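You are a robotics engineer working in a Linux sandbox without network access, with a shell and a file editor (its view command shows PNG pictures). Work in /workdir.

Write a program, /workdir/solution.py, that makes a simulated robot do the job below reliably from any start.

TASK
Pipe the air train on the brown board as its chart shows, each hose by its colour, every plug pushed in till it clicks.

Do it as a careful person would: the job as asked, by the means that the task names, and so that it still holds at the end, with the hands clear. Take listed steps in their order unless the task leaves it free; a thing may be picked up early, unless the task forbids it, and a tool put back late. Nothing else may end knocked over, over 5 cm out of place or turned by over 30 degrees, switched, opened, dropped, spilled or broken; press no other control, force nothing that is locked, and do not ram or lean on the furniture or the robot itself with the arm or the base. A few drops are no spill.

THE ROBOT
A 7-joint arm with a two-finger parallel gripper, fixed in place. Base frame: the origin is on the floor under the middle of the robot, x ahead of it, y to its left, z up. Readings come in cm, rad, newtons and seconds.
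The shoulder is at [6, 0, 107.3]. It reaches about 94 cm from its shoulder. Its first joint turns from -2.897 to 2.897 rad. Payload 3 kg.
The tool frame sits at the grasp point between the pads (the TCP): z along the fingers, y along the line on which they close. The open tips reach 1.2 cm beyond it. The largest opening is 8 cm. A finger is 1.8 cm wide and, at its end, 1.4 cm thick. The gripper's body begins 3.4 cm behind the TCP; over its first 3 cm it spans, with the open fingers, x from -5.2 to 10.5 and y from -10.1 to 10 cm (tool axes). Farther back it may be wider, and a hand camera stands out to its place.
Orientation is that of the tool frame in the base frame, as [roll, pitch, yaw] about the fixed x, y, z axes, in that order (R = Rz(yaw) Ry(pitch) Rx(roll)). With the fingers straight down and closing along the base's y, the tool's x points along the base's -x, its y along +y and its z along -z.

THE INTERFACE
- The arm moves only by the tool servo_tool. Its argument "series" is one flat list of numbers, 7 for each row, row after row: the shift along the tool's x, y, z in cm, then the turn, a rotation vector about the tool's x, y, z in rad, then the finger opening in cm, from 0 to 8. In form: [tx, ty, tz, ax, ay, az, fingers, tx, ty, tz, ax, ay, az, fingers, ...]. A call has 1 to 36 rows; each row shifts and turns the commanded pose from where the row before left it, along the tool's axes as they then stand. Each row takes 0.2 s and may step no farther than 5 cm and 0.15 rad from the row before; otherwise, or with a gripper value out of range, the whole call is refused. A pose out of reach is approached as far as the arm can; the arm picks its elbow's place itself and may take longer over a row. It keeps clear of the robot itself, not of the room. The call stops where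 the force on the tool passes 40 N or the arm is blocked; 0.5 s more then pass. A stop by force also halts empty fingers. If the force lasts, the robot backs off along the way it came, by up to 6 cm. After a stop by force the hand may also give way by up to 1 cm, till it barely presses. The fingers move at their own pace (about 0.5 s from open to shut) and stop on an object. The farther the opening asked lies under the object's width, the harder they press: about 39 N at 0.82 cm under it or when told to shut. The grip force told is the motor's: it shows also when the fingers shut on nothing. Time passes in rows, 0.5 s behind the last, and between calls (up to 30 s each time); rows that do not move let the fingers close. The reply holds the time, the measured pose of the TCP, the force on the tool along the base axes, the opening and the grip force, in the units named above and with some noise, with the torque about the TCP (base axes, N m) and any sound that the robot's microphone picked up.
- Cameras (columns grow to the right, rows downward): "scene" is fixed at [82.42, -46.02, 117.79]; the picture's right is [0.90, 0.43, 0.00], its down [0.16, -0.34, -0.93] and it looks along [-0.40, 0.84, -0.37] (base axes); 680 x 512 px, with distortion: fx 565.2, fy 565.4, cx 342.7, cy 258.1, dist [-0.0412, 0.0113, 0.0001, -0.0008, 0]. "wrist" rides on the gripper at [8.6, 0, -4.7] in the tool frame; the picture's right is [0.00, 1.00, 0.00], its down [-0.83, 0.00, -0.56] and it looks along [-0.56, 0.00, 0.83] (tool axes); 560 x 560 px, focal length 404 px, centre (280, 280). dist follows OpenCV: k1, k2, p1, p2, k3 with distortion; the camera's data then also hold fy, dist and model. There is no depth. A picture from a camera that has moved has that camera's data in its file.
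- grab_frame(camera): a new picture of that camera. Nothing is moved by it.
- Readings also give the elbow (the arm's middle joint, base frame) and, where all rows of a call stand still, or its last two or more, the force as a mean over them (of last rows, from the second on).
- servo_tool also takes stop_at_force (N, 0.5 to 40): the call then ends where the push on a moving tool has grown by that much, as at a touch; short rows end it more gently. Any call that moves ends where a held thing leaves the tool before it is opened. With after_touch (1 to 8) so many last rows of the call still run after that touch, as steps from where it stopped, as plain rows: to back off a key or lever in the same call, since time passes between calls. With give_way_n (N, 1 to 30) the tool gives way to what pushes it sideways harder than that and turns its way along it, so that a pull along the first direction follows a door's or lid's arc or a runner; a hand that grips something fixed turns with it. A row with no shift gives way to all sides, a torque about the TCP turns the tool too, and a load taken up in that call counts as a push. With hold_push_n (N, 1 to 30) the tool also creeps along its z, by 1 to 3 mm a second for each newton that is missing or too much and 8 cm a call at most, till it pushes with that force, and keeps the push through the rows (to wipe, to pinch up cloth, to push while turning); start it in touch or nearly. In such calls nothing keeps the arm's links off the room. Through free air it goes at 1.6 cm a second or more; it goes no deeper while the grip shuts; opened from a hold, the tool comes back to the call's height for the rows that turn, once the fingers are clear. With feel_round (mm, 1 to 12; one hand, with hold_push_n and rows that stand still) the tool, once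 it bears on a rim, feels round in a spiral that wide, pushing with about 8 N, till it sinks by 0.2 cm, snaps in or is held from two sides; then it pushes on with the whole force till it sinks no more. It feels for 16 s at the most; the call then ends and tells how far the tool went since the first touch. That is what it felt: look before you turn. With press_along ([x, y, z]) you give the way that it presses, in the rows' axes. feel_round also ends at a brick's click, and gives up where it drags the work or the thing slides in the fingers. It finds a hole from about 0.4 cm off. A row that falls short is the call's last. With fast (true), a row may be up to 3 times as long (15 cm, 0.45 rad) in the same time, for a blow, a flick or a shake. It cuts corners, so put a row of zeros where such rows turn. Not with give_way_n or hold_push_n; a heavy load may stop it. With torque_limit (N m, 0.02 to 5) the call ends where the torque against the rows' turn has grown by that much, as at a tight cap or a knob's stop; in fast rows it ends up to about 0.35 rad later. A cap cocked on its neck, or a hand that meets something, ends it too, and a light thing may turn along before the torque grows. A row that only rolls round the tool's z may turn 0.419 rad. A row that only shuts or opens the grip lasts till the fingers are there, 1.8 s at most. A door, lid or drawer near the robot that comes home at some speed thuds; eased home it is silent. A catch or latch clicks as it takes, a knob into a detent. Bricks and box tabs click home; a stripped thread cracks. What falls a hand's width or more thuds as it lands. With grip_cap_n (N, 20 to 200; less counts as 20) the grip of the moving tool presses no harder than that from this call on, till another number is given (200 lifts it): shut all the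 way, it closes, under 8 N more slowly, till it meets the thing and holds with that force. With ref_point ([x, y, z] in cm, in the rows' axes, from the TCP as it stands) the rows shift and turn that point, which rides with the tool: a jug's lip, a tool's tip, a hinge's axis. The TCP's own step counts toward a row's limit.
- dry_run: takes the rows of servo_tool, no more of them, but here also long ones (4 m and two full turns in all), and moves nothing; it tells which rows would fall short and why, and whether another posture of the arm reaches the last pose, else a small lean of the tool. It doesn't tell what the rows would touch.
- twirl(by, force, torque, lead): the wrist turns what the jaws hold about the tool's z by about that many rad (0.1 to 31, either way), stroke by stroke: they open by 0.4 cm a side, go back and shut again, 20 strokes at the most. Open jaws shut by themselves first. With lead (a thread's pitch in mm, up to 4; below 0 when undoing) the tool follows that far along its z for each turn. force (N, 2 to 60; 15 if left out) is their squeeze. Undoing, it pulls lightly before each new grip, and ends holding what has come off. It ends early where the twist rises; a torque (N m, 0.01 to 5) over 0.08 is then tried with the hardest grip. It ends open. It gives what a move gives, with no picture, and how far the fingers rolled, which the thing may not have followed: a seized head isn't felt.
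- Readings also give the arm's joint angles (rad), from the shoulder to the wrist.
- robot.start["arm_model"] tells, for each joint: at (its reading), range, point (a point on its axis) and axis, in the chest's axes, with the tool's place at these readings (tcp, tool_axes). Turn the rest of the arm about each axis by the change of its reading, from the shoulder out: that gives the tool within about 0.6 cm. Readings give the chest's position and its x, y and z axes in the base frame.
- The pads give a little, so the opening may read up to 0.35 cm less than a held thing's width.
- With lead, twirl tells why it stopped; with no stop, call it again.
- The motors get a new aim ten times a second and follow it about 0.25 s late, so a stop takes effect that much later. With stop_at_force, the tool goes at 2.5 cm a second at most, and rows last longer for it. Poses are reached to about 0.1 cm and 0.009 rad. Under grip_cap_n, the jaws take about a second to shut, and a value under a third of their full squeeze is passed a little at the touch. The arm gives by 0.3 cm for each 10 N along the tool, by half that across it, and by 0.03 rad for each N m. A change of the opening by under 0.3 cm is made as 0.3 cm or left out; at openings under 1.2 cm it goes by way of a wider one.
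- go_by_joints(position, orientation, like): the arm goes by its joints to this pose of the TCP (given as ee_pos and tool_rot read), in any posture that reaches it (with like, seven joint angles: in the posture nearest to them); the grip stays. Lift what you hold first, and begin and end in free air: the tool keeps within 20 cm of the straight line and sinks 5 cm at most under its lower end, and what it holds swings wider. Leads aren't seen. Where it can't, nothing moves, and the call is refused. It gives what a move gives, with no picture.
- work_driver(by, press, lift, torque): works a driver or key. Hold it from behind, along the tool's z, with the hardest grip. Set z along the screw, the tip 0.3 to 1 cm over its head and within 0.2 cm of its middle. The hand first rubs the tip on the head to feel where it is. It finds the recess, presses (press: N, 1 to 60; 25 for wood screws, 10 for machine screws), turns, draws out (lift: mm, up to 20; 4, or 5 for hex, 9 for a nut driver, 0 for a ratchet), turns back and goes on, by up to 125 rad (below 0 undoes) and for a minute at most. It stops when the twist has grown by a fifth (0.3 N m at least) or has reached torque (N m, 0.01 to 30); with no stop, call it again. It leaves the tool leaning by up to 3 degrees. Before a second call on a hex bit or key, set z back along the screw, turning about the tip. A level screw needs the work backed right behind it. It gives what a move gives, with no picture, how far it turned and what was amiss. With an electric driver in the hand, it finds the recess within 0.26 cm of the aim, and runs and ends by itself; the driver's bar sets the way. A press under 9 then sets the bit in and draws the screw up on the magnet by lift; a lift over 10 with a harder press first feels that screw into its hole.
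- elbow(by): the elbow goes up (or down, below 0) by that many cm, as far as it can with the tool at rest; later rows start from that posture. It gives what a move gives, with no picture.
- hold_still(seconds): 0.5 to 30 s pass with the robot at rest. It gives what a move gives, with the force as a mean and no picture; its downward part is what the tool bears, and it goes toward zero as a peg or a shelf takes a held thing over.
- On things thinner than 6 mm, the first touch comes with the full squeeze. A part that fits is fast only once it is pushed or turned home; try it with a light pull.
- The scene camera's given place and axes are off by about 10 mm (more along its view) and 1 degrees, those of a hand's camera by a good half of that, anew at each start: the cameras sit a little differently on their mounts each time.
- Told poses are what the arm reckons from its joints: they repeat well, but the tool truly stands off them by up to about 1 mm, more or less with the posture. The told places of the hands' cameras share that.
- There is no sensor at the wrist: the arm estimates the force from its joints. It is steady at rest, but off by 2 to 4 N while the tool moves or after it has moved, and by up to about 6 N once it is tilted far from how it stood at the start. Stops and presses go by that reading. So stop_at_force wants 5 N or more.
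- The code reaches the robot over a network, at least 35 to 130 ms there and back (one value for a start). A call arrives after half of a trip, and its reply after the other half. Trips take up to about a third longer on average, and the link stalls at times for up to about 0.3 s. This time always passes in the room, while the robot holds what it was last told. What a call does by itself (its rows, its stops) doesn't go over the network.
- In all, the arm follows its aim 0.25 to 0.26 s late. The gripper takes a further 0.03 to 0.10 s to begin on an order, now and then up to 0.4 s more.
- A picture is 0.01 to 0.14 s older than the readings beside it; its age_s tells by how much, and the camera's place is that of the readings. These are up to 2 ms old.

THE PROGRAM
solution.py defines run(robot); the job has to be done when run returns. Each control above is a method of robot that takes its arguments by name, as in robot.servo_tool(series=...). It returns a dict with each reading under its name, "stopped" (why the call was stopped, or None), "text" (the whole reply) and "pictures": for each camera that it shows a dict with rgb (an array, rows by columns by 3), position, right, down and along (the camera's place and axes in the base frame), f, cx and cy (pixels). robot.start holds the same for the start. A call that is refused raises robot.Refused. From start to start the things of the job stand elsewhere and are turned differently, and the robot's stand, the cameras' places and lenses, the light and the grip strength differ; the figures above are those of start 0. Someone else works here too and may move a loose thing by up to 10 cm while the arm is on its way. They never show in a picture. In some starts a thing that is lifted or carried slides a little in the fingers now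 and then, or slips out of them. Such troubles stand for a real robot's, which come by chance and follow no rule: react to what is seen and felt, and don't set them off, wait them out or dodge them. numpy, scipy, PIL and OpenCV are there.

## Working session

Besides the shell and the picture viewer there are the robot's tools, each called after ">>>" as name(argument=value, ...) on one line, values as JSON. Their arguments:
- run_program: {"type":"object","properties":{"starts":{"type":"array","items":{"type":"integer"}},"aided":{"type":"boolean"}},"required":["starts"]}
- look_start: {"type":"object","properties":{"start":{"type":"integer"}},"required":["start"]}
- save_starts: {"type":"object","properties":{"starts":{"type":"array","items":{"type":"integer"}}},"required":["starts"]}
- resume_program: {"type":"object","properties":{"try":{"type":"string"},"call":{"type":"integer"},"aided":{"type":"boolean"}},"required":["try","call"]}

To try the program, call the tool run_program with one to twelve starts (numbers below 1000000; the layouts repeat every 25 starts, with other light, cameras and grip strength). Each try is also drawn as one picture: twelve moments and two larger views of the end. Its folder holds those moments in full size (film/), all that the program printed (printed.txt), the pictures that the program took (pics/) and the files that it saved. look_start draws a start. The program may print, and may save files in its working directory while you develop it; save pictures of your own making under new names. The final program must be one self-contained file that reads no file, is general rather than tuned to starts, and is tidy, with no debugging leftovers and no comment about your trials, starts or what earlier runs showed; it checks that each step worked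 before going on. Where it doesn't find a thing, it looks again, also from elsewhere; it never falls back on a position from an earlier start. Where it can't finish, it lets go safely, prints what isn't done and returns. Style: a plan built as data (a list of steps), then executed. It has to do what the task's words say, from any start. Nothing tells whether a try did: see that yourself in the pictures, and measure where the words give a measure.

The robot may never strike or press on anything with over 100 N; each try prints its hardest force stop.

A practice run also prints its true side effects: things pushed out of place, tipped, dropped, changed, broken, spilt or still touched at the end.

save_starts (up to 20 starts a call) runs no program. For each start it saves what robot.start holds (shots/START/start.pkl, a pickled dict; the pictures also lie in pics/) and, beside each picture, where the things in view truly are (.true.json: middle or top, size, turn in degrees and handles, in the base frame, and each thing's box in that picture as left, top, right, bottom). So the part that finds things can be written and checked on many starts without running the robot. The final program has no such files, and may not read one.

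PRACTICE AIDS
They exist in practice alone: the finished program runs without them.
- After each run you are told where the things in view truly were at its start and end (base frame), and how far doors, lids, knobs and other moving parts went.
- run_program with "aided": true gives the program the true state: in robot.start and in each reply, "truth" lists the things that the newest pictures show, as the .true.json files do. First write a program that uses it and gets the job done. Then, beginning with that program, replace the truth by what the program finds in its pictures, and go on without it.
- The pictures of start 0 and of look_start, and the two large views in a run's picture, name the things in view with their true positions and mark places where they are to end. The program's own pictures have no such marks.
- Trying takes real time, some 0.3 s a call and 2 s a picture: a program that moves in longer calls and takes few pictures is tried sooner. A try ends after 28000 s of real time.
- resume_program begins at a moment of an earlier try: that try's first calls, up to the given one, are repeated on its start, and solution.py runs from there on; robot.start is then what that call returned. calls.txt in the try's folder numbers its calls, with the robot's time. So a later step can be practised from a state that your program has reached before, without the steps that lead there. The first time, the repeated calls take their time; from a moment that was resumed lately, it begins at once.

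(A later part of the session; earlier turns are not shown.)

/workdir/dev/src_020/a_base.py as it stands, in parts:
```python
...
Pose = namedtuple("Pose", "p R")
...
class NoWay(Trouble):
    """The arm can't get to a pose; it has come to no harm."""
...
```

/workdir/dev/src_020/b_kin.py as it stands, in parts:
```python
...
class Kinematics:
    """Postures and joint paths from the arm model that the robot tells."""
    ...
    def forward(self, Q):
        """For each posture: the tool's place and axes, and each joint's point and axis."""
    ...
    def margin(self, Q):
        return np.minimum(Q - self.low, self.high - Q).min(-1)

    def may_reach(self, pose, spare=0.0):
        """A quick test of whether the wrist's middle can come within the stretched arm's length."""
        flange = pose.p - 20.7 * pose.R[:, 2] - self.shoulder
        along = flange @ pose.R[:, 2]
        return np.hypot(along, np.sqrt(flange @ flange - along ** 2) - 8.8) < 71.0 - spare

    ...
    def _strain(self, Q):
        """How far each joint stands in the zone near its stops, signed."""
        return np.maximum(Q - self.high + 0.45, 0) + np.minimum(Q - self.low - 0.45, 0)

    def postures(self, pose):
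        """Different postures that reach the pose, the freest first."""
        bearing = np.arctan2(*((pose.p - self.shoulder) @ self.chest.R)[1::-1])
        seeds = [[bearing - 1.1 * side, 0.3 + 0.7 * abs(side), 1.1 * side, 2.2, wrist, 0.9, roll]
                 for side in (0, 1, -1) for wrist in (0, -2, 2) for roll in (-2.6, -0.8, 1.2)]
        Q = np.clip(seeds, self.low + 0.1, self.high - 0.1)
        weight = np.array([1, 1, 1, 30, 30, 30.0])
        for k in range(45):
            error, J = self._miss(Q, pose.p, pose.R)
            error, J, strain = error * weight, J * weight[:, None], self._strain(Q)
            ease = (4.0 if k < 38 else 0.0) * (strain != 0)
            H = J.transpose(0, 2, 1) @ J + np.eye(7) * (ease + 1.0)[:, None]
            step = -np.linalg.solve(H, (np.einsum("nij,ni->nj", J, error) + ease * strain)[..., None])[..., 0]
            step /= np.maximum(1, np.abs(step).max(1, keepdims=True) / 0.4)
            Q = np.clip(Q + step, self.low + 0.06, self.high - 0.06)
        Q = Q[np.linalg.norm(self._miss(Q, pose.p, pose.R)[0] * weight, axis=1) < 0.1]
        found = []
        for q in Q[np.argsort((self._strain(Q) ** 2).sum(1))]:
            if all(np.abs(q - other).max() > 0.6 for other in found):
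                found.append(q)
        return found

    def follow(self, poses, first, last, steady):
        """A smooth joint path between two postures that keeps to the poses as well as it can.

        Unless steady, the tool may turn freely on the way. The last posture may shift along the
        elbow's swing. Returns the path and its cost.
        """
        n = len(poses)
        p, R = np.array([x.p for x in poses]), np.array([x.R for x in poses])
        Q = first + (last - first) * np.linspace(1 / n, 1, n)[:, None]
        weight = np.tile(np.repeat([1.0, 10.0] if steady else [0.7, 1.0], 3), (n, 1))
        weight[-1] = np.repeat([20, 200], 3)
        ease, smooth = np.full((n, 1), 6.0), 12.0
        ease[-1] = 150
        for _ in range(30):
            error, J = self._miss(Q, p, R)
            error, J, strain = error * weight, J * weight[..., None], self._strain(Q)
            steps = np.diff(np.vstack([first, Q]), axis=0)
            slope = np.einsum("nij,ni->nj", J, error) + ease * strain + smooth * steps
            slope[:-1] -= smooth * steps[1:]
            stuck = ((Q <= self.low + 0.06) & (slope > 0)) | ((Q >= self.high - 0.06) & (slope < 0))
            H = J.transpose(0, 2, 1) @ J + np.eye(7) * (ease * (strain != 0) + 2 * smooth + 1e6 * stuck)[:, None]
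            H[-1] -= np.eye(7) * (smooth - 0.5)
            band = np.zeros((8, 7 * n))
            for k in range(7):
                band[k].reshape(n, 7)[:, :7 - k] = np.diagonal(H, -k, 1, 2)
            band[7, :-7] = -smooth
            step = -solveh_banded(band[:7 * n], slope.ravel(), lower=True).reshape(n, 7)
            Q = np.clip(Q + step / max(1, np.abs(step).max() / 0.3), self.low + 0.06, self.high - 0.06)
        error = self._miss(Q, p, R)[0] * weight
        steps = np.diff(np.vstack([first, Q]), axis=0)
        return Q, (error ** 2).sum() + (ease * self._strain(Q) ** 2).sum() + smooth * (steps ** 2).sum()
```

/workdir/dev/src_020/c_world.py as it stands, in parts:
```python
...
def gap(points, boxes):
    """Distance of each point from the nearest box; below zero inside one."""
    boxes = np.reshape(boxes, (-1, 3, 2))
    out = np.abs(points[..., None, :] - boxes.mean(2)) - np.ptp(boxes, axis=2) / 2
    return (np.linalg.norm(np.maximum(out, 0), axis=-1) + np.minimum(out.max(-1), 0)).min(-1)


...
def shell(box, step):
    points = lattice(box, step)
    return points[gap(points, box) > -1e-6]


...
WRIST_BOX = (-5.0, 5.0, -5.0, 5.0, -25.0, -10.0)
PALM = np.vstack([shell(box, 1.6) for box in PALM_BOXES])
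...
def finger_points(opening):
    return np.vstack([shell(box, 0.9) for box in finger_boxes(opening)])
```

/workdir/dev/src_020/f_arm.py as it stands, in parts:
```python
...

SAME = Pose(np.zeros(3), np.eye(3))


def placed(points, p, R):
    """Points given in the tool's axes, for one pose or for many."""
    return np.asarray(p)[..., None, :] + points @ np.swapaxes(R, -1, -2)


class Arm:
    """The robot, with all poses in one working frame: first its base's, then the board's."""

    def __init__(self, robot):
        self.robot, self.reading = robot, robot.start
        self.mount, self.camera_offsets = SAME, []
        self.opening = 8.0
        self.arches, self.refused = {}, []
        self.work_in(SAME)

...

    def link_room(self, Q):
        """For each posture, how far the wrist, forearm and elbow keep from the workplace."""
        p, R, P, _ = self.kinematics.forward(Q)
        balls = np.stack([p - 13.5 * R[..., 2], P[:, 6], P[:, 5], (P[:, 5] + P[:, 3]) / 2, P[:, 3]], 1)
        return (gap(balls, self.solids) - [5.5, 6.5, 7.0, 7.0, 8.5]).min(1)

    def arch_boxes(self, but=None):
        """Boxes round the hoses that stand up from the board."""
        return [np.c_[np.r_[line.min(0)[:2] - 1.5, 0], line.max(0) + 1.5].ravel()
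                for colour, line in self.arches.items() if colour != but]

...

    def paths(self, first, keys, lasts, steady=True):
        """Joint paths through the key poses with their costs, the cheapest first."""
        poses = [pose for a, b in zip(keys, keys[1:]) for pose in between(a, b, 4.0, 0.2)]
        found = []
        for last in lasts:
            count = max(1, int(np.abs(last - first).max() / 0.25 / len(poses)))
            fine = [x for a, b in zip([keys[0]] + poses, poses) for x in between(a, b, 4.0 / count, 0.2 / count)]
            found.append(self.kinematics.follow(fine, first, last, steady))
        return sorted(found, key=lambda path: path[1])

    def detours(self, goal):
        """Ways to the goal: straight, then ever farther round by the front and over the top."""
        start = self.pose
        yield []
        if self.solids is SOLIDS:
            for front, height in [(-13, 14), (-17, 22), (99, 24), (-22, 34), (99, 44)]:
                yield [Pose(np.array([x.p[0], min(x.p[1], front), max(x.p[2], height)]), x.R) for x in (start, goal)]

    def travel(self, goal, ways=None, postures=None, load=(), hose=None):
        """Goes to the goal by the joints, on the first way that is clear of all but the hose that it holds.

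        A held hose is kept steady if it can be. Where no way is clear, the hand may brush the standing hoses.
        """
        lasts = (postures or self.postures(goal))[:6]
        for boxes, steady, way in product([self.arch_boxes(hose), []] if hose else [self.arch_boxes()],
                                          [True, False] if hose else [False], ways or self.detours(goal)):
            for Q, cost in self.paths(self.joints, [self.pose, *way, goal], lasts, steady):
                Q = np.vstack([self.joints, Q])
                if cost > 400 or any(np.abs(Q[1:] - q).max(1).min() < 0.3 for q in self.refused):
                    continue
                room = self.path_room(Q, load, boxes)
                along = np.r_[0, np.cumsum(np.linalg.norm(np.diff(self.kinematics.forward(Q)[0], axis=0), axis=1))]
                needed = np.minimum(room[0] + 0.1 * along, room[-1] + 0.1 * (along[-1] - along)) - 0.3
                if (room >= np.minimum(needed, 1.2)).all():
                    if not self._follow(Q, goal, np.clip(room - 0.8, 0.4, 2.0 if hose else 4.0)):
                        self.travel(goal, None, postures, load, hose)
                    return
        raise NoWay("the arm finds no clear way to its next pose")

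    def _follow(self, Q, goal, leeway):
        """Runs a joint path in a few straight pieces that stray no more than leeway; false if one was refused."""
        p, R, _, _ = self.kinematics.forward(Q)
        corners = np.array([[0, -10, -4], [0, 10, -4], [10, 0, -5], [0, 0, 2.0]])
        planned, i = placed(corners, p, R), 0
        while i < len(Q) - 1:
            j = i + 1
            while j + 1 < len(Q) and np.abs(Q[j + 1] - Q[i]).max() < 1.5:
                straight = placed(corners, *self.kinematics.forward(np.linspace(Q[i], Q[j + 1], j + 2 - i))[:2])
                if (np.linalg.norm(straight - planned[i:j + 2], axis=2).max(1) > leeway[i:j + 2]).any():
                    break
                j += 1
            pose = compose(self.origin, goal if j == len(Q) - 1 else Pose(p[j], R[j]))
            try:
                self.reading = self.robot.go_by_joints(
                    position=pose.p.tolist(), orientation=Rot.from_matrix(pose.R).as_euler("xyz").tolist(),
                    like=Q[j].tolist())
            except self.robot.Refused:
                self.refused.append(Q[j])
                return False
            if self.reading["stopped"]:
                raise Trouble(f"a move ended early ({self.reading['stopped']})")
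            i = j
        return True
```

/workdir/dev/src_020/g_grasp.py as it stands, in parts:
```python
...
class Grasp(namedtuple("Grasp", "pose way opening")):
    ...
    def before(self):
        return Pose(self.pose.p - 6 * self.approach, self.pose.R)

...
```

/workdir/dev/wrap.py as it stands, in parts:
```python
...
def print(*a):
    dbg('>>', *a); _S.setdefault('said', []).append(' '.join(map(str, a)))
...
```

```bash
cd /workdir; cut -c1-230 runs/020_start0/dbg.txt | grep -v refused
```

```text
[  31 #29 v9] board [35.24 50.41 74.07] shoulder [ 14.94 -56.32  33.23] mount [ 0.23  0.24 -0.69]
[  58 #54 v17] survey {'red': [(True, 38), (True, 38)], 'yellow': [(True, 38), (True, 38)], 'green': [(True, 38), (True, 38)], 'blue': [(True, 38), (True, 38)], 'black': [(True, 38)]} {('blue', 'green')}
[  89 #66 v20] located red [17, 18, 19] (([13.3, -17.9, 0.8], [1.0, 0.09, 0.0]), 38, 1) (([13.7, -13.1, 0.7], [0.99, 0.1, -0.03]), 38, -1) err [0.2, 0.2]
[  89 #66 v20]  grasp [ 13.72 -13.1    0.75] way [-0.04  0.1  -0.99] skew 0 slant 45 3.4 room 0.9 0s
[ 126 #92 v24]   into FOAM IN yaw 40 side -1 depths [0.47 1.45] off [0.05 0.04]
[ 128 #93 v24] >> red plug clicked into FOAM IN
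[ 142 #105 v27] located red [24, 25, 26] (([21.2, -3.8, 6.6], [0.16, 0.19, -0.97]), 14, -1) err [0.1]
[ 142 #105 v27]  grasp [21.17 -3.85  6.59] way [-0.13  0.98  0.17] skew 8 slant 44 3.4 room 0.4 1s
[ 178 #127 v30]    held [ 2.26 -0.1   3.3 ] change [0.44 0.04 0.33] th 44.8 w 1.38
[ 182 #130 v31]    held [ 1.9  -0.09  3.01] change [-0.36  0.01 -0.29] th 44.8 w 1.38
[ 190 #135 v31]   into FLOW OUT yaw 0 side 0 depths [0.43 1.42] off [0.   0.02]
[ 192 #136 v31] >> red plug clicked into FLOW OUT
[ 205 #147 v34] located yellow [31, 32, 33] (([21.3, -15.4, 0.8], [-0.96, -0.27, -0.04]), 38, -1) (([20.7, -10.6, 0.8], [-0.96, -0.26, -0.04]), 38, 1) err [0.2, 0.2]
[ 205 #147 v34]  grasp [ 21.33 -15.38   0.77] way [ 0.01  0.11 -0.99] skew 0 slant 45 3.4 room 0.7 0s
[ 246 #174 v38]   into FOAM OUT yaw 50 side -1 depths [0.39 1.45] off [ 0.06 -0.08]
[ 248 #175 v38] >> yellow plug clicked into FOAM OUT
[ 264 #187 v41] located yellow [38, 39, 40] (([25.4, -4.1, 5.8], [0.15, 0.22, -0.96]), 15, 1) err [0.1]
[ 264 #187 v41]  grasp [25.44 -4.11  5.81] way [-0.24  0.95  0.18] skew 0 slant 45 3.4 room 0.8 0s
[ 297 #212 v45]   into TRAP IN yaw 10 side 0 depths [0.42 1.43] off [-0.01 -0.02]
[ 299 #213 v45] >> yellow plug clicked into TRAP IN
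[ 313 #225 v48] located green [45, 46, 47] (([53.8, -6.2, 0.9], [0.26, -0.96, 0.12]), 38, -1) (([57.7, -5.0, 0.9], [0.77, -0.64, -0.06]), 30, 1) err [0.1, 0.2]
[ 313 #225 v48]  grasp [57.66 -5.03  0.89] way [-0.11 -0.04 -0.99] skew 0 slant 45 3.4 room 1.1 0s
[ 323 #231 v49]    ! servo_tool [] stopped in row 5: the arm was blocked; the commanded pose is now the measured one [-0.4, 0.1, 0.6] w 3.43
[ 325 #231 v49] >> pipe the green hose: the open hand stopped short of its grasp
[ 339 #244 v52] located green [49, 50, 51] (([53.8, -6.2, 0.9], [0.26, -0.96, 0.12]), 38, -1) (([57.7, -5.0, 0.9], [0.77, -0.64, -0.05]), 28, 1) err [0.1, 0.2]
[ 339 #244 v52]  grasp [57.67 -5.02  0.89] way [-0.11 -0.05 -0.99] skew 0 slant 45 3.4 room 1.1 0s
[ 378 #273 v56]    ! servo_tool ['heard: snap'] stopped in row 6: the force on the tool passed its limit at 40 N (the readings are from after the stop); the c [-2.9, -1.2, 5.7] w 1.38
[ 381 #274 v56]   into METER IN yaw 0 side 1 depths [0.46 0.94 1.23 1.78] off [-0.02 -0.05]
[ 383 #275 v56] >> green plug clicked into METER IN
[ 395 #286 v59] located green [56, 57, 58] (([42.3, 0.5, 3.3], [-0.25, -0.05, -0.97]), 38, -1) err [0.1]
[ 395 #286 v59]  grasp [42.34  0.47  3.3 ] way [-0.5   0.86  0.08] skew -8 slant 48 3.4 room 0.3 2s
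[ 407 #293 v60] >> pipe the green hose: the fingers closed to 0.00 cm
[ 421 #306 v63] located green [60, 61, 62] (([42.4, 0.5, 3.2], [-0.25, -0.06, -0.97]), 38, -1) err [0.2]
[ 421 #306 v63]  grasp [42.43  0.5   3.18] way [-0.5   0.86  0.08] skew -8 slant 48 3.4 room 0.3 2s
[ 433 #313 v64] >> pipe the green hose: the fingers closed to 0.00 cm
[ 447 #326 v67] located green [64, 65, 66] (([42.4, 0.6, 3.2], [-0.25, -0.05, -0.97]), 38, -1) err [0.2]
[ 447 #326 v67]  grasp [42.43  0.58  3.17] way [-0.5   0.86  0.08] skew -8 slant 48 3.4 room 0.3 2s
[ 459 #333 v68] >> pipe the green hose: the fingers closed to 0.00 cm
[ 473 #346 v71] located green [68, 69, 70] (([42.4, 0.5, 3.2], [-0.26, -0.06, -0.96]), 38, -1) err [0.1]
[ 473 #346 v71]  grasp [42.4   0.5   3.18] way [-0.5   0.86  0.08] skew -8 slant 48 3.4 room 0.3 2s
[ 484 #353 v72] >> pipe the green hose: the fingers closed to 0.00 cm
[ 503 #367 v75] located blue [72, 73, 74] (([58.0, 1.1, 0.8], [0.2, -0.98, 0.01]), 38, -1) (([44.4, 4.5, 0.7], [-0.44, -0.9, 0.04]), 38, 1) err [0.2, 0.4] truth [[57.9, 1.0, 0.6], [44.2, 4.1, 0.6]]
[ 503 #367 v75]  MOVE arc 39 [57.9   1.35  0.78] z [ 0.   -0.01 -1.  ] by [  6. -12.  -0.] turn 12 top 5 1s
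[ 533 #389 v79] located blue [76, 77, 78] (([62.8, -10.8, 0.8], [0.09, -1.0, -0.01]), 38, -1) (([44.4, 0.6, 0.9], [-0.92, -0.4, -0.06]), 38, 1) err [0.2, 0.3]
[ 533 #389 v79]  grasp [ 62.82 -10.79   0.76] way [-0.    0.01 -1.  ] skew 0 slant 45 3.4 room 1.1 0s
[ 584 #419 v83]   into DRYER OUT yaw 30 side -1 depths [0.18 0.89 0.88 0.88 1.45] off [ 0.04 -0.19]
[ 586 #420 v83] >> blue plug clicked into DRYER OUT
[ 608 #434 v86] located blue [83, 84, 85] (([7.3, -3.0, 5.7], [0.21, 0.16, -0.97]), 38, 1) err [0.1]
[ 608 #434 v86]  grasp [ 7.32 -3.    5.67] way [0.17 0.97 0.19] skew 0 slant 45 3.4 room 0.6 0s
[ 645 #462 v90]   into FLOW IN yaw 0 side 0 depths [0.43 1.41] off [-0.01 -0.01]
[ 647 #463 v90] >> blue plug clicked into FLOW IN
[ 660 #475 v93] located black [90, 91, 92] (([-22.7, -9.9, 0.7], [0.06, -1.0, 0.02]), 38, 1) err [0.2]
[ 660 #475 v93]  grasp [-22.73  -9.87   0.74] way [ 0.11 -0.02 -0.99] skew 0 slant 45 3.4 room 1.1 0s
[ 699 #504 v97]   into DRYER IN yaw 0 side 0 depths [0.45 1.42] off [-0.02  0.01]
[ 701 #505 v97] >> black plug clicked into DRYER IN
[ 760 #545 v106] located green [103, 104, 105] (([41.7, -1.0, 2.3], [-0.26, -0.08, -0.96]), 38, 1) err [0.2]
[ 760 #545 v106]  MOVE arc 5 [43.72 -0.72  9.62] z [-0.03  1.   -0.08] by [-11.42  -6.28   0.48] turn 0 top 12 0s
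[ 807 #578 v110] located green [107, 108, 109] (([41.7, 2.5, 2.3], [-0.26, 0.22, -0.94]), 38, -1) err [0.1]
[ 807 #578 v110]  MOVE arc 8 [44.74  0.25 11.87] z [0.05 0.99 0.09] by [-12.44  -7.25   1.23] turn -0 top 25 0s
[ 854 #611 v114] located green [111, 112, 113] (([41.8, 2.1, 2.2], [-0.31, 0.24, -0.92]), 38, -1) err [0.2]
[ 854 #611 v114]  MOVE arc 10 [46.78 -0.74 12.98] z [-0.01  1.   -0.01] by [-14.48  -6.26   2.12] turn -0 top 27 0s
[ 899 #640 v118] located green [115, 116, 117] (([40.5, -0.7, 3.7], [-0.44, 0.2, -0.88]), 38, -1) err [0.1]
[ 899 #640 v118] >> check the green hose: no plug of the green hose can be grasped
[ 914 #650 v121] located green [118, 119, 120] (([40.5, -0.7, 3.7], [-0.43, 0.19, -0.88]), 38, 1) err [0.1]
[ 914 #650 v121]  MOVE arc 4 [43.19 -2.18  9.09] z [-0.07  0.99 -0.14] by [-10.89  -4.82   0.01] turn -0 top 11 0s
[ 962 #683 v125] located green [122, 123, 124] (([40.5, -0.8, 3.7], [-0.44, 0.19, -0.88]), 38, 1) err [0.1]
[ 962 #683 v125]  MOVE arc 12 [48.56 -3.76 14.67] z [0.04 1.   0.05] by [-16.26  -3.24   2.43] turn 0 top 19 0s
[1018 #722 v132]    ! go_by_joints ['heard: thud']  [1.0, 1.3, 0.5] w 7.98
[1046 #740 v138] located green [135, 136, 137] (None, 52, -1) err [] truth [[36.3, 0.0, 10.0], [41.7, -2.3, 2.2]]
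[1046 #740 v138] >> check the green hose: the hand can't bring the green hose to a better place
[1063 #751 v141] located green [138, 139, 140] (([41.8, -2.4, 2.2], [-0.32, 0.13, -0.94]), 38, -1) err [0.1]
[1063 #751 v141]  MOVE arc 2 [43.28 -3.02  6.48] z [-0.08  0.97 -0.25] by [-10.98  -3.98   0.62] turn 0 top 9 0s
[1110 #784 v145] located green [142, 143, 144] (([41.8, -0.8, 2.2], [-0.31, 0.23, -0.92]), 38, 1) err [0.2]
[1110 #784 v145]  MOVE arc 6 [44.34 -3.21  9.63] z [-0.05  0.99 -0.09] by [-12.04  -3.79   1.47] turn -0 top 13 0s
[1158 #817 v149] located green [146, 147, 148] (([41.7, -2.7, 2.3], [-0.29, 0.15, -0.94]), 38, -1) err [0.1]
[1158 #817 v149]  MOVE arc 11 [47.22 -5.14 13.8 ] z [0.04 1.   0.06] by [-14.92  -1.86   2.3 ] turn -0 top 18 0s
[1238 #873 v162] located green [159, 160, 161] (None, 48, -1) err [] truth [[36.3, 0.0, 10.0], [55.1, -7.1, 29.8]]
[1238 #873 v162] >> check the green hose: no plug of the green hose can be grasped
[1253 #882 v163]    ! go_by_joints ['heard: thud']  [0.0, 0.8, 2.2] w 8.0
[1298 #912 v168] >> not done: green in TRAP OUT
```

View /workdir/runs/020_start0/film.png

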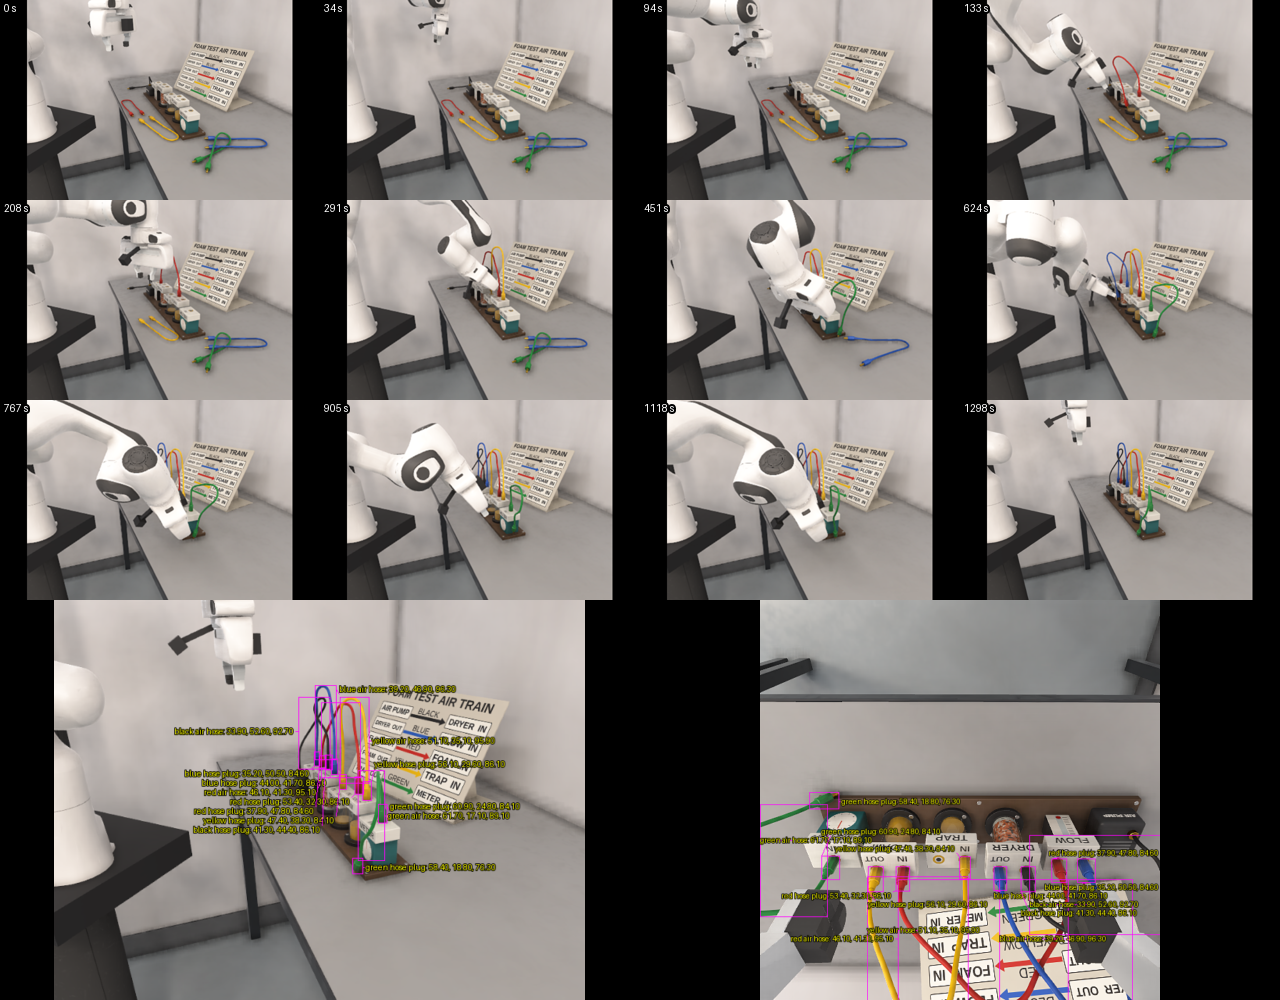

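```bash
cd /workdir; python tmp/a5.py; cat tmp/a7.py; grep -h refused runs/020_start*/dbg.txt | cut -c1-220
```

```text
[ 11.4 118.3]
0 red [ -7.3  -5.3 -11.2 -10.2  14.8] (-5.9, -5.5, 14)
3 red [ -7.6  -5.7 -10.7 -10.8  14.4] (-6, -6.4, 15)
0 yellow [ -7.2  -5.4 -11.9 -10.1  14.8] (-5.9, -6.3, 15)
3 yellow [ -7.   -5.1 -12.4  -9.8  15. ] (-6, -5.4, 15)
2 red [ 6.6 -5.9 11.1  8.6 15. ] (5.7, -7.2, -12)
5 red [ 6.3 -6.  10.   8.5 15.1] (5.5, -6.8, -12)
2 yellow [ -7.   -5.6 -10.  -10.1  14.8] (-5.8, -6.1, 15)
3 blue [ 6.5 -6.1  9.4  8.7 15. ] (6.2, -6.6, -11)
5 green [ 6.1 -6.4  8.5  8.3 15. ] (5.3, -6.3, -12)
2 green [  1.6  -3.5 -17.3   3.4  16.5] (1.5, -2.9, -21)
0 green [ 5.6 -3.4 17.9  9.4 15.5] (6, -6.8, -15)
-25 [ -5.8  -5.7 -25.   -7.4  15.4]
-45 [ -8.3 -10.3 -31.7 -12.7  10.9]
30 [ 6.5 -8.1 -9.5 12.1 10.2]
0 yellow (-1, 38, array([ -7.2,  -5.4, -11.9])) (1, 38, array([ 6.6, -6.3,  8.7]))
0 green (-1, 38, array([ -3.9,  -4.6, -13.8])) (1, 38, array([ 5.6, -3.4, 17.9]))
0 blue (1, 38, array([ 7. , -6.4, 10.3])) (-1, 38, array([ -7.8,  -6. , -11.7]))
1 yellow (-1, 38, array([ -2.3,  -2.5, -13.8])) (1, 38, array([ 8.3, -9.1,  3.7]))
1 green (-1, 38, array([-6.8, -4.9, -9.4])) (1, 38, array([ 7.1, -6.6,  6.7]))
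1 blue (-1, 38, array([ -7.1,  -5.4, -12.1])) (1, 38, array([ 6.6, -6.7,  9.2]))
2 yellow (-1, 38, array([ -7. ,  -5.6, -10. ])) (1, 38, array([ 6.3, -5.7,  9.6]))
2 green (1, 38, array([  8.9, -11.4,  -3.2])) (-1, 38, array([  1.6,  -3.5, -17.3]))
2 blue (-1, 38, array([ -7.3,  -5.2, -14.5]))
3 yellow (-1, 38, array([ -7. ,  -5.1, -12.4])) (1, 38, array([ 6.4, -6.5,  7.7]))
3 green (1, 38, array([ 6.2, -6.2,  8.5])) (-1, 38, array([ -7.1,  -5.6, -10.9]))
3 blue (1, 38, array([ 6.5, -6.1,  9.4])) (-1, 38, array([ -7.1,  -5.5, -11.1]))
4 yellow (-1, 38, array([ -5.9,  -4.4, -12.1])) (1, 38, array([ 7.2, -7.2,  7.6]))
4 green (1, 38, array([ -2.1,  -1.4, -17.1])) (1, 38, array([ 5.5, -4.5, 14.8]))
4 blue (1, 38, array([ 6.7, -6.1,  8.3])) (-1, 38, array([ -6.9,  -4.7, -10.9]))
5 yellow (-1, 38, array([ -7. ,  -4.9, -12.5])) (1, 38, array([ 6.6, -6.4,  8. ]))
5 green (1, 38, array([ 6.1, -6.4,  8.5])) (-1, 38, array([ -6.9,  -5.5, -10.6]))
5 blue (1, 38, array([ 6.2, -6.4,  8.3])) (-1, 38, array([-6.9, -5.6, -9.9]))
6 yellow (-1, 38, array([  1.8,  -2.6, -16.2])) (1, 38, array([  8.8, -11. ,  -1.3]))
6 green (1, 38, array([ 6.7, -6.1,  9.7])) (-1, 38, array([ -7. ,  -4.9, -10.9]))
6 blue (-1, 38, array([  0.3,  -1. , -15.9])) (1, 38, array([  8.7, -10. ,   0.9]))
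10 yellow (-1, 38, array([  1.3,  -2.9, -15.7])) (1, 38, array([  8.7, -10.8,  -0.8]))
10 green (1, 38, array([ 6.4, -6.1, 10. ])) (-1, 38, array([ -7.2,  -5.7, -10.5]))
10 blue (-1, 38, array([ -7. ,  -5.4, -10.4])) (1, 38, array([ 6.3, -6.2,  8.4]))
12 yellow (-1, 38, array([ -7.2,  -5.4, -11. ])) (1, 38, array([ 6.2, -6.3,  8.7]))
12 green (-1, 10, array([-0.7,  8.9, -5.4])) (-1, 23, array([-10.4,   6.4, -58.7]))
12 blue (-1, 38, array([ -3. ,  -3.5, -17.8])) (1, 38, array([ 4. , -2.9, 17.3]))
13 yellow (1, 38, array([ 6.6, -5.9,  9.4])) (-1, 38, array([ -6.9,  -5.5, -10.6]))
13 green (-1, 38, array([ -7.2,  -5.3, -11.4])) (1, 26, array([ 6.7,  7.5, 27.2]))
13 blue (-1, 38, array([ -7.8,  -6.5, -10.7])) (1, 38, array([ 8. , -7.3,  5.7]))
exec(open('/workdir/dev/rp.py').read())
np.set_printoptions(precision=1,suppress=True,linewidth=200)
for name,k,go in [('020_start0',48,5.5),('020_start2',48,5.5),('020_start2',106,6),('020_start5',94,4),('020_start5',68,6)]:
    R=Run(name); x=R.log['views'][k]; o=Pose(*x['origin']); tool=Pose(*x['tool']); K=Kinematics(R.start,o)
    js=[j for j in R.log['joints'] if j[2] is not None]
    q=[j for j in js if np.linalg.norm(np.array(j[1]['position'])-compose(o,tool).p)<0.12][0][2]
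    S=SimRobot(R.start,q); S.ik(compose(o,Pose(tool.p-go*UP,tool.R)))
    p,Rr,P,A=[a[0] for a in K.forward(S.q)]
    print(name,k,'bulge',P[5]+7.5*A[5],'bar',P[5]-9*A[4]+9*A[5],P[5]-16*A[4]+7*A[5],'wrist',P[5],'l7',p-22*Rr[:,2])
    for t in x['truth']:
        if 'corners' in t and t['top_z']>85: print('     ',t['name'],[(o.R.T@(np.array(c)-o.p)).round(0).astype(int).tolist() for c in t['corners']],t['top_z']-74)
R=Run('020_start3'); x=R.log['views'][-1]; o=Pose(*x['origin'])
for x in R.log['views'][-12::4]:
  for t in x['truth']:
    if 'corners' in t and t['top_z']>85: print('     ',t['name'],[(o.R.T@(np.array(c)-o.p)).round(0).astype(int).tolist() for c in t['corners']],round(t['top_z']-74))
print({c:(l.min(0),l.max(0)) for c,l in [e for e in R.log['events'] if e[0]=='locate'][-1][2]['arches'].items()})
[ 167 #120 v29]    refused go_by_joints it found no way there; nothing moved [ 0.05  0.09  0.8   2.57  1.51  0.04 -1.59] [-0.16  0.2   1.07  2.69  0.88 -0.29 -0.94]
[ 169 #121 v29]    refused go_by_joints it found no way there; nothing moved [ 0.14 -0.03  0.78  2.78  0.87 -0.05 -0.83] [ 0.47  0.04  0.37  2.91  0.07 -0.37 -0.12]
[ 702 #506 v97]    refused go_by_joints it found no way there; nothing moved [-0.7   1.02  1.41  2.6  -2.36  0.81  1.64] [-1.31  1.26  1.92  2.89 -1.6   1.01  0.97]
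[ 226 #159 v36]    refused go_by_joints it found no way there; nothing moved [-1.14 -0.08  1.62  2.89  0.07 -0.37  0.1 ] [-1.19  0.6   1.34  2.78 -0.1  -0.27 -0.86]
[ 674 #397 v87]    refused go_by_joints it found no way there; nothing moved [-0.9   0.94  1.35  2.54 -2.42  0.56  1.55] [-1.55  1.28  1.85  2.84 -1.54  0.92  0.65]
[ 230 #162 v36]    refused go_by_joints it found no way there; nothing moved [-0.8   0.49  1.18  2.48 -0.43  0.52  1.81] [-1.08 -0.19  1.69  2.44 -0.29  0.7   1.92]
```

```bash
cd /workdir; for k in 3 5; do echo == $k; grep -E "green|MOVE" -A1 runs/020_start$k/dbg.txt | grep -v refused | grep -v '^--' | cut -c1-200 | head -24; done
```

```text
== 3
[  60 #53 v17] survey {'red': [(True, 38), (True, 38)], 'yellow': [(True, 38), (True, 38)], 'green': [(True, 38), (True, 38)], 'blue': [(True, 38), (True, 38)], 'black': [(True, 38)]} {('green', 'blue
[  87 #63 v20] located red [17, 18, 19] (([7.4, -15.8, 0.7], [0.98, 0.18, -0.01]), 38, 1) (([7.3, -11.0, 0.7], [0.98, 0.18, 0.0]), 38, -1) err [0.0, 0.1]
[ 440 #297 v55]  MOVE arc 39 [45.37 -2.54  0.85] z [-0.12  0.41 -0.91] by [ -0. -12.   0.] turn -12 top 6 2s
[ 476 #320 v59] located blue [56, 57, 58] (([52.6, -11.6, 0.8], [0.41, -0.91, 0.03]), 38, -1) (([45.6, -14.3, 0.8], [0.25, -0.97, -0.03]), 38, 1) err [0.1, 0.0]
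[ 599 #405 v73] located green [70, 71, 72] (([54.9, -13.3, 0.9], [0.28, -0.96, -0.0]), 38, 1) (([57.5, -13.1, 0.8], [0.11, -0.99, -0.0]), 38, -1) err [0.2, 0.2]
[ 599 #405 v73]  MOVE arc 2 [53.66 -9.09  0.32] z [ 0.  0. -1.] by [ 1.5  0.  -0. ] turn 12 top 5 1s
[ 615 #415 v74]    ! servo_tool [] stopped in row 8: the force on the tool changed by as much as was asked; the commanded pose now lies on the ro [-1.7, -1.2, 3.1] w 0.49
[ 631 #427 v77] located green [74, 75, 76] (([56.8, -13.0, 0.9], [0.5, -0.86, -0.01]), 38, 1) (([59.1, -13.1, 0.8], [0.36, -0.93, 0.01]), 38, -1) err [0.2, 0.1]
[ 631 #427 v77]  MOVE arc 5 [52.89 -6.53  0.32] z [ 0.  0. -1.] by [ 1.5  0.  -0. ] turn 12 top 5 1s
[ 646 #437 v78]    ! servo_tool [] stopped in row 8: the force on the tool changed by as much as was asked; the commanded pose now lies on the ro [-0.3, -1.3, 2.9] w 0.52
[ 662 #449 v81] located green [78, 79, 80] (([59.4, -11.9, 2.3], [0.68, -0.72, 0.14]), 38, 1) (([59.2, -12.9, 0.7], [0.3, -0.95, 0.02]), 38, -1) err [0.1, 0.1]
[ 662 #449 v81]  grasp [ 59.38 -11.94   2.28] way [ 0.09 -0.1  -0.99] skew 0 slant 45 3.4 room 1.6 0s
[ 708 #479 v85] >> green plug clicked into METER IN
[ 721 #490 v88] located green [85, 86, 87] (([41.6, 0.8, 5.1], [-0.21, -0.0, -0.98]), 13, -1) err [0.2]
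[ 721 #490 v88]  grasp [41.59  0.85  5.14] way [-0.8   0.57  0.17] skew 0 slant 45 2.4 room 0.5 2s
[ 762 #517 v92] >> green plug clicked into TRAP OUT
[ 777 #529 v95] located black [92, 93, 94] (([-22.3, -13.6, 0.8], [0.05, -1.0, 0.01]), 38, 1) err [0.1]
== 5
[  61 #54 v17] survey {'red': [(True, 38), (True, 38)], 'yellow': [(True, 38), (True, 38)], 'green': [(True, 38), (True, 38)], 'blue': [(True, 38), (True, 38)], 'black': [(True, 38)]} set()
[  89 #64 v20] located red [17, 18, 19] (([9.0, -17.7, 0.8], [1.0, -0.09, -0.01]), 38, 1) (([10.2, -13.0, 0.7], [1.0, -0.09, -0.0]), 38, -1) err [0.1, 0.1]
[ 424 #285 v68] located green [65, 66, 67] (([62.0, -6.8, 0.9], [0.3, -0.95, 0.01]), 38, -1) (([57.2, -7.5, 0.9], [0.3, -0.95, -0.0]), 38, 1) err [0.2, 0.3]
[ 424 #285 v68]  grasp [57.17 -7.54  0.92] way [ 0.1   0.04 -0.99] skew 0 slant 35 3.4 room 1.1 0s
[ 478 #315 v72] >> green plug clicked into METER IN
[ 492 #326 v75] located green [72, 73, 74] (([41.6, 0.1, 3.8], [-0.21, 0.04, -0.98]), 38, -1) err [0.3]
[ 492 #326 v75]  grasp [41.59  0.08  3.76] way [-0.8   0.57  0.19] skew 0 slant 54 2.4 room 0.5 2s
[ 504 #333 v76] >> pipe the green hose: the fingers closed to 0.00 cm
[ 520 #346 v79] located green [76, 77, 78] (([41.7, 0.4, 3.5], [-0.21, 0.04, -0.98]), 38, -1) err [0.1]
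[ 520 #346 v79]  MOVE arc 5 [43.26  0.56 10.54] z [-0.01  1.   -0.02] by [-10.96  -7.56  -0.44] turn 0 top 13 0s
[ 563 #377 v83] located green [80, 81, 82] (([42.0, 0.6, 3.3], [-0.21, 0.04, -0.98]), 38, -1) err [0.1]
[ 563 #377 v83]  grasp [41.96  0.56  3.26] way [-0.62  0.77  0.17] skew 0 slant 54 2.4 room 0.3 2s
[ 605 #406 v87] >> green plug clicked into TRAP OUT
[ 620 #420 v90] located blue [87, 88, 89] (([49.1, -1.6, 0.8], [0.38, -0.93, -0.02]), 38, -1) (([44.3, -2.4, 0.7], [0.35, -0.94, -0.01]), 38, 1) err [0.1, 0.1]
[ 620 #420 v90]  MOVE arc -2 [48.96 -1.3   0.77] z [-0.17  0.4  -0.9 ] by [12.01 -5.99  0.  ] turn 48 top 6 1s
[ 655 #443 v94] located blue [91, 92, 93] (([50.5, -16.0, 0.7], [0.43, -0.9, 0.0]), 38, 1) (([61.2, -7.6, 0.7], [0.89, -0.46, -0.01]), 38, -1) err [0.1, 0.1]
```

```bash
cd /workdir; python - <<'EOF'
import re
def sub(f,a,b):
    s=open(f).read(); assert s.count(a)==1,(f,a,s.count(a)); open(f,'w').write(s.replace(a,b))
k='dev/src/b_kin.py'
sub(k,'''        seeds = [[bearing - 1.1 * side, 0.3 + 0.7 * abs(side), 1.1 * side, 2.2, wrist, 0.9, roll]
                 for side in (0, 1, -1) for wrist in (0, -2, 2) for roll in (-2.6, -0.8, 1.2)]''',
'''        seeds = [[bearing - side, 0.3 + 0.5 * side ** 2, side, 2.2, wrist, 0.9, roll]
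                 for side in (0, 0.6, -0.6, 1.2, -1.2) for wrist in (0, -2, 2) for roll in (-2.6, -0.8, 1.2)]''')
sub(k,"np.abs(q - other).max() > 0.6","np.abs(q - other).max() > 0.45")
sub(k,'''        Unless steady, the tool may turn freely on the way. The last posture may shift along the
        elbow's swing. Returns the path and its cost.
''','''        Unless steady, the tool may turn freely on the way. Returns the path and its cost.
''')
sub(k,'''        ease, smooth = np.full((n, 1), 6.0), 12.0
        ease[-1] = 150
''','''        ease, smooth, tie = 6.0, 12.0, 100.0
''')
sub(k,'''            slope[:-1] -= smooth * steps[1:]
''','''            slope[:-1] -= smooth * steps[1:]
            slope[-1] += tie * (Q[-1] - last)
''')
sub(k,'''            H[-1] -= np.eye(7) * (smooth - 0.5)
''','''            H[-1] += np.eye(7) * (tie - smooth)
''')
sub(k,'''        return Q, (error ** 2).sum() + (ease * self._strain(Q) ** 2).sum() + smooth * (steps ** 2).sum()
''','''        strain = (self._strain(Q) ** 2).sum(1)
        return Q, (error ** 2).sum() + ease * (strain.sum() + 24 * strain[-1]) + smooth * (steps ** 2).sum()
''')

f='dev/src/f_arm.py'
sub(f,'''SAME = Pose(np.zeros(3), np.eye(3))
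''','''SAME = Pose(np.zeros(3), np.eye(3))
# The forearm as balls: how far back from the wrist, how far out along the wrist's axis, and the radius.
FOREARM = np.array([(0, 0, 5.5), (0, 7.5, 5.7), (9, 9, 3.7), (16, 7, 3.7), (22, 0, 6.5), (30, 0, 6.5), (39, 0, 8.5)])
''')
sub(f,'''class Arm:
''','''def rest_of(keys, here):
    """Of the key poses between the first and the last, those that still lie ahead."""
    apart = [np.linalg.norm(np.linspace(a.p, b.p, 9) - here.p, axis=1).min() for a, b in zip(keys, keys[1:])]
    return keys[1 + np.argmin(apart):-1]


class Arm:
''')
s=open(f).read()
a=s.index("    def link_room(self, Q):"); b=s.index("    def paths(self, first")
s=s[:a]+'''    def arch_boxes(self, but=None, height=99):
        """Boxes round the hoses that stand up from the board, up to that height."""
        return [np.c_[np.r_[line.min(0)[:2] - 1.5, 0], np.minimum(line.max(0) + 1.5, [99, 99, height])].ravel()
                for colour, line in self.arches.items() if colour != but]

    def link_room(self, Q, boxes):
        """For each posture, how far the wrist keeps from the workplace, and the forearm from these boxes too."""
        p, R, P, A = self.kinematics.forward(Q)
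        wrist = p[:, None] - np.array([[13.5], [22]]) * R[:, None, :, 2]
        forearm = P[:, 5:6] - FOREARM[:, :1] * A[:, 4:5] + FOREARM[:, 1:2] * A[:, 5:6]
        return np.minimum(gap(wrist, self.solids).min(1) - 5.5,
                          (gap(forearm, np.vstack([self.solids, *boxes])) - FOREARM[:, 2]).min(1))

    def path_room(self, Q, load, boxes):
        """For each posture, how far the whole arm and its load keep from the workplace and these boxes."""
        p, R, _, _ = self.kinematics.forward(Q)
        hand = placed(np.vstack([PALM[::3], finger_points(self.width)[::3], shell(WRIST_BOX, 6.0), *load]), p, R)
        return np.minimum(gap(hand, np.vstack([self.solids, *boxes])).min(1), self.link_room(Q, boxes))

    def is_free(self, q):
        """Whether a posture keeps clear of the joints' stops, the workplace and the plugs that stand in it."""
        return self.kinematics.margin(q) > 0.12 and self.link_room(q, self.arch_boxes(height=16)) > 0.5

    def postures(self, pose):
        return list(filter(self.is_free, self.kinematics.postures(pose))) if self.kinematics.may_reach(pose) else []

    def entries(self, before, pose):
        """Free postures at the first pose from which the tool can go straight on to the second."""
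        found = [self.kinematics.follow([before], q, q, True)[0][0] for q in self.postures(pose)]
        return [q for q in found if self.is_free(q) and np.linalg.norm(self.kinematics.forward(q)[0] - before.p) < 0.1]

'''+s[b:]
a=s.index("    def travel(self"); b=s.index("    def _follow(self")
s=s[:a]+'''    def travel(self, goal, ways=None, postures=None, load=(), hose=None):
        """Goes to the goal by the joints, on the first way that is clear of all but the hose that it holds.

        A held hose is kept steady if it can be. Where no way is clear, the arm may brush the standing hoses.
        """
        start, lasts = self.pose, (postures or self.postures(goal))[:8]
        for height, steady, way in product([99, 15], [True, False] if hose else [False], ways or self.detours(goal)):
            for Q, cost in self.paths(self.joints, [start, *way, goal], lasts, steady):
                Q = np.vstack([self.joints, Q])
                if cost > 400 or any(np.abs(Q[1:] - q).max(1).min() < 0.3 for q in self.refused):
                    continue
                room = self.path_room(Q, load, self.arch_boxes(hose, height))
                along = np.r_[0, np.cumsum(np.linalg.norm(np.diff(self.kinematics.forward(Q)[0], axis=0), axis=1))]
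                needed = np.minimum(room[0] + 0.1 * along, room[-1] + 0.1 * (along[-1] - along)) - 0.3
                if (room >= np.minimum(needed, 1.2)).all():
                    if not self._follow(Q, goal, np.clip(room - 0.8, 0.4, 2.0 if hose else 4.0)):
                        ways = ways and [rest_of([start, *keys, goal], self.pose) for keys in ways]
                        self.travel(goal, ways, postures, load, hose)
                    return
        raise NoWay("the arm finds no clear way to its next pose")

'''+s[b:]
open(f,'w').write(s)
EOF
python - <<'EOF'
import pickle,numpy as np
s=pickle.load(open('/workdir/shots/0/start.pkl','rb')); m=s['arm_model']; print(np.array(m['range']).round(2)); 
exec(open('/workdir/dev/rp.py').read())
K=Kinematics(s,SAME); p,R,P,A=[a[0] for a in K.forward(K.rest)]; print((P[3]-P[5])@np.array([A[4],A[5],np.cross(A[4],A[5])]).T)
EOF
cat tmp/t8.py
```

```text
[[-2.86  2.86]
 [-1.73  1.73]
 [-2.86  2.86]
 [ 0.1   3.04]
 [-2.86  2.86]
 [-0.58  3.12]
 [-3.65  2.08]]
[-38.4    0.12  -8.26]
exec(open('/workdir/dev/rp.py').read())
def G(j,r): return 'skew %d way %s slant %.0f open %.1f room %.2f push %.2f'%(r[1],r[2].way,np.degrees(np.arcsin(r[0].plug.axis @ r[2].pose.R[:, 2])),r[2].opening,r[2].room(j.obstacles()),r[2].pushes(r[0].line[:12]))
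for run,v0 in [('0',24),('0',63),('0',81),('2',24),('2',68),('2',88),('2',106),('2',141),('3',134),('3',138),('3',142),('3',157)]:
    R=Run('018_start'+run); j,c,V=R.located(v0); j.arm.arches={}; e=j.ends[c][0]
    r=j.choose_grasp(c,2.5)
    print(run,v0,c,e.plug.at(2.4),e.plug.axis,'line-axis',((e.line[[3,6,9]]-e.plug.at(4.8+np.array([3,6,9.])))[:,:2]).round(1).tolist(),'\n        ',r and G(j,r))
```

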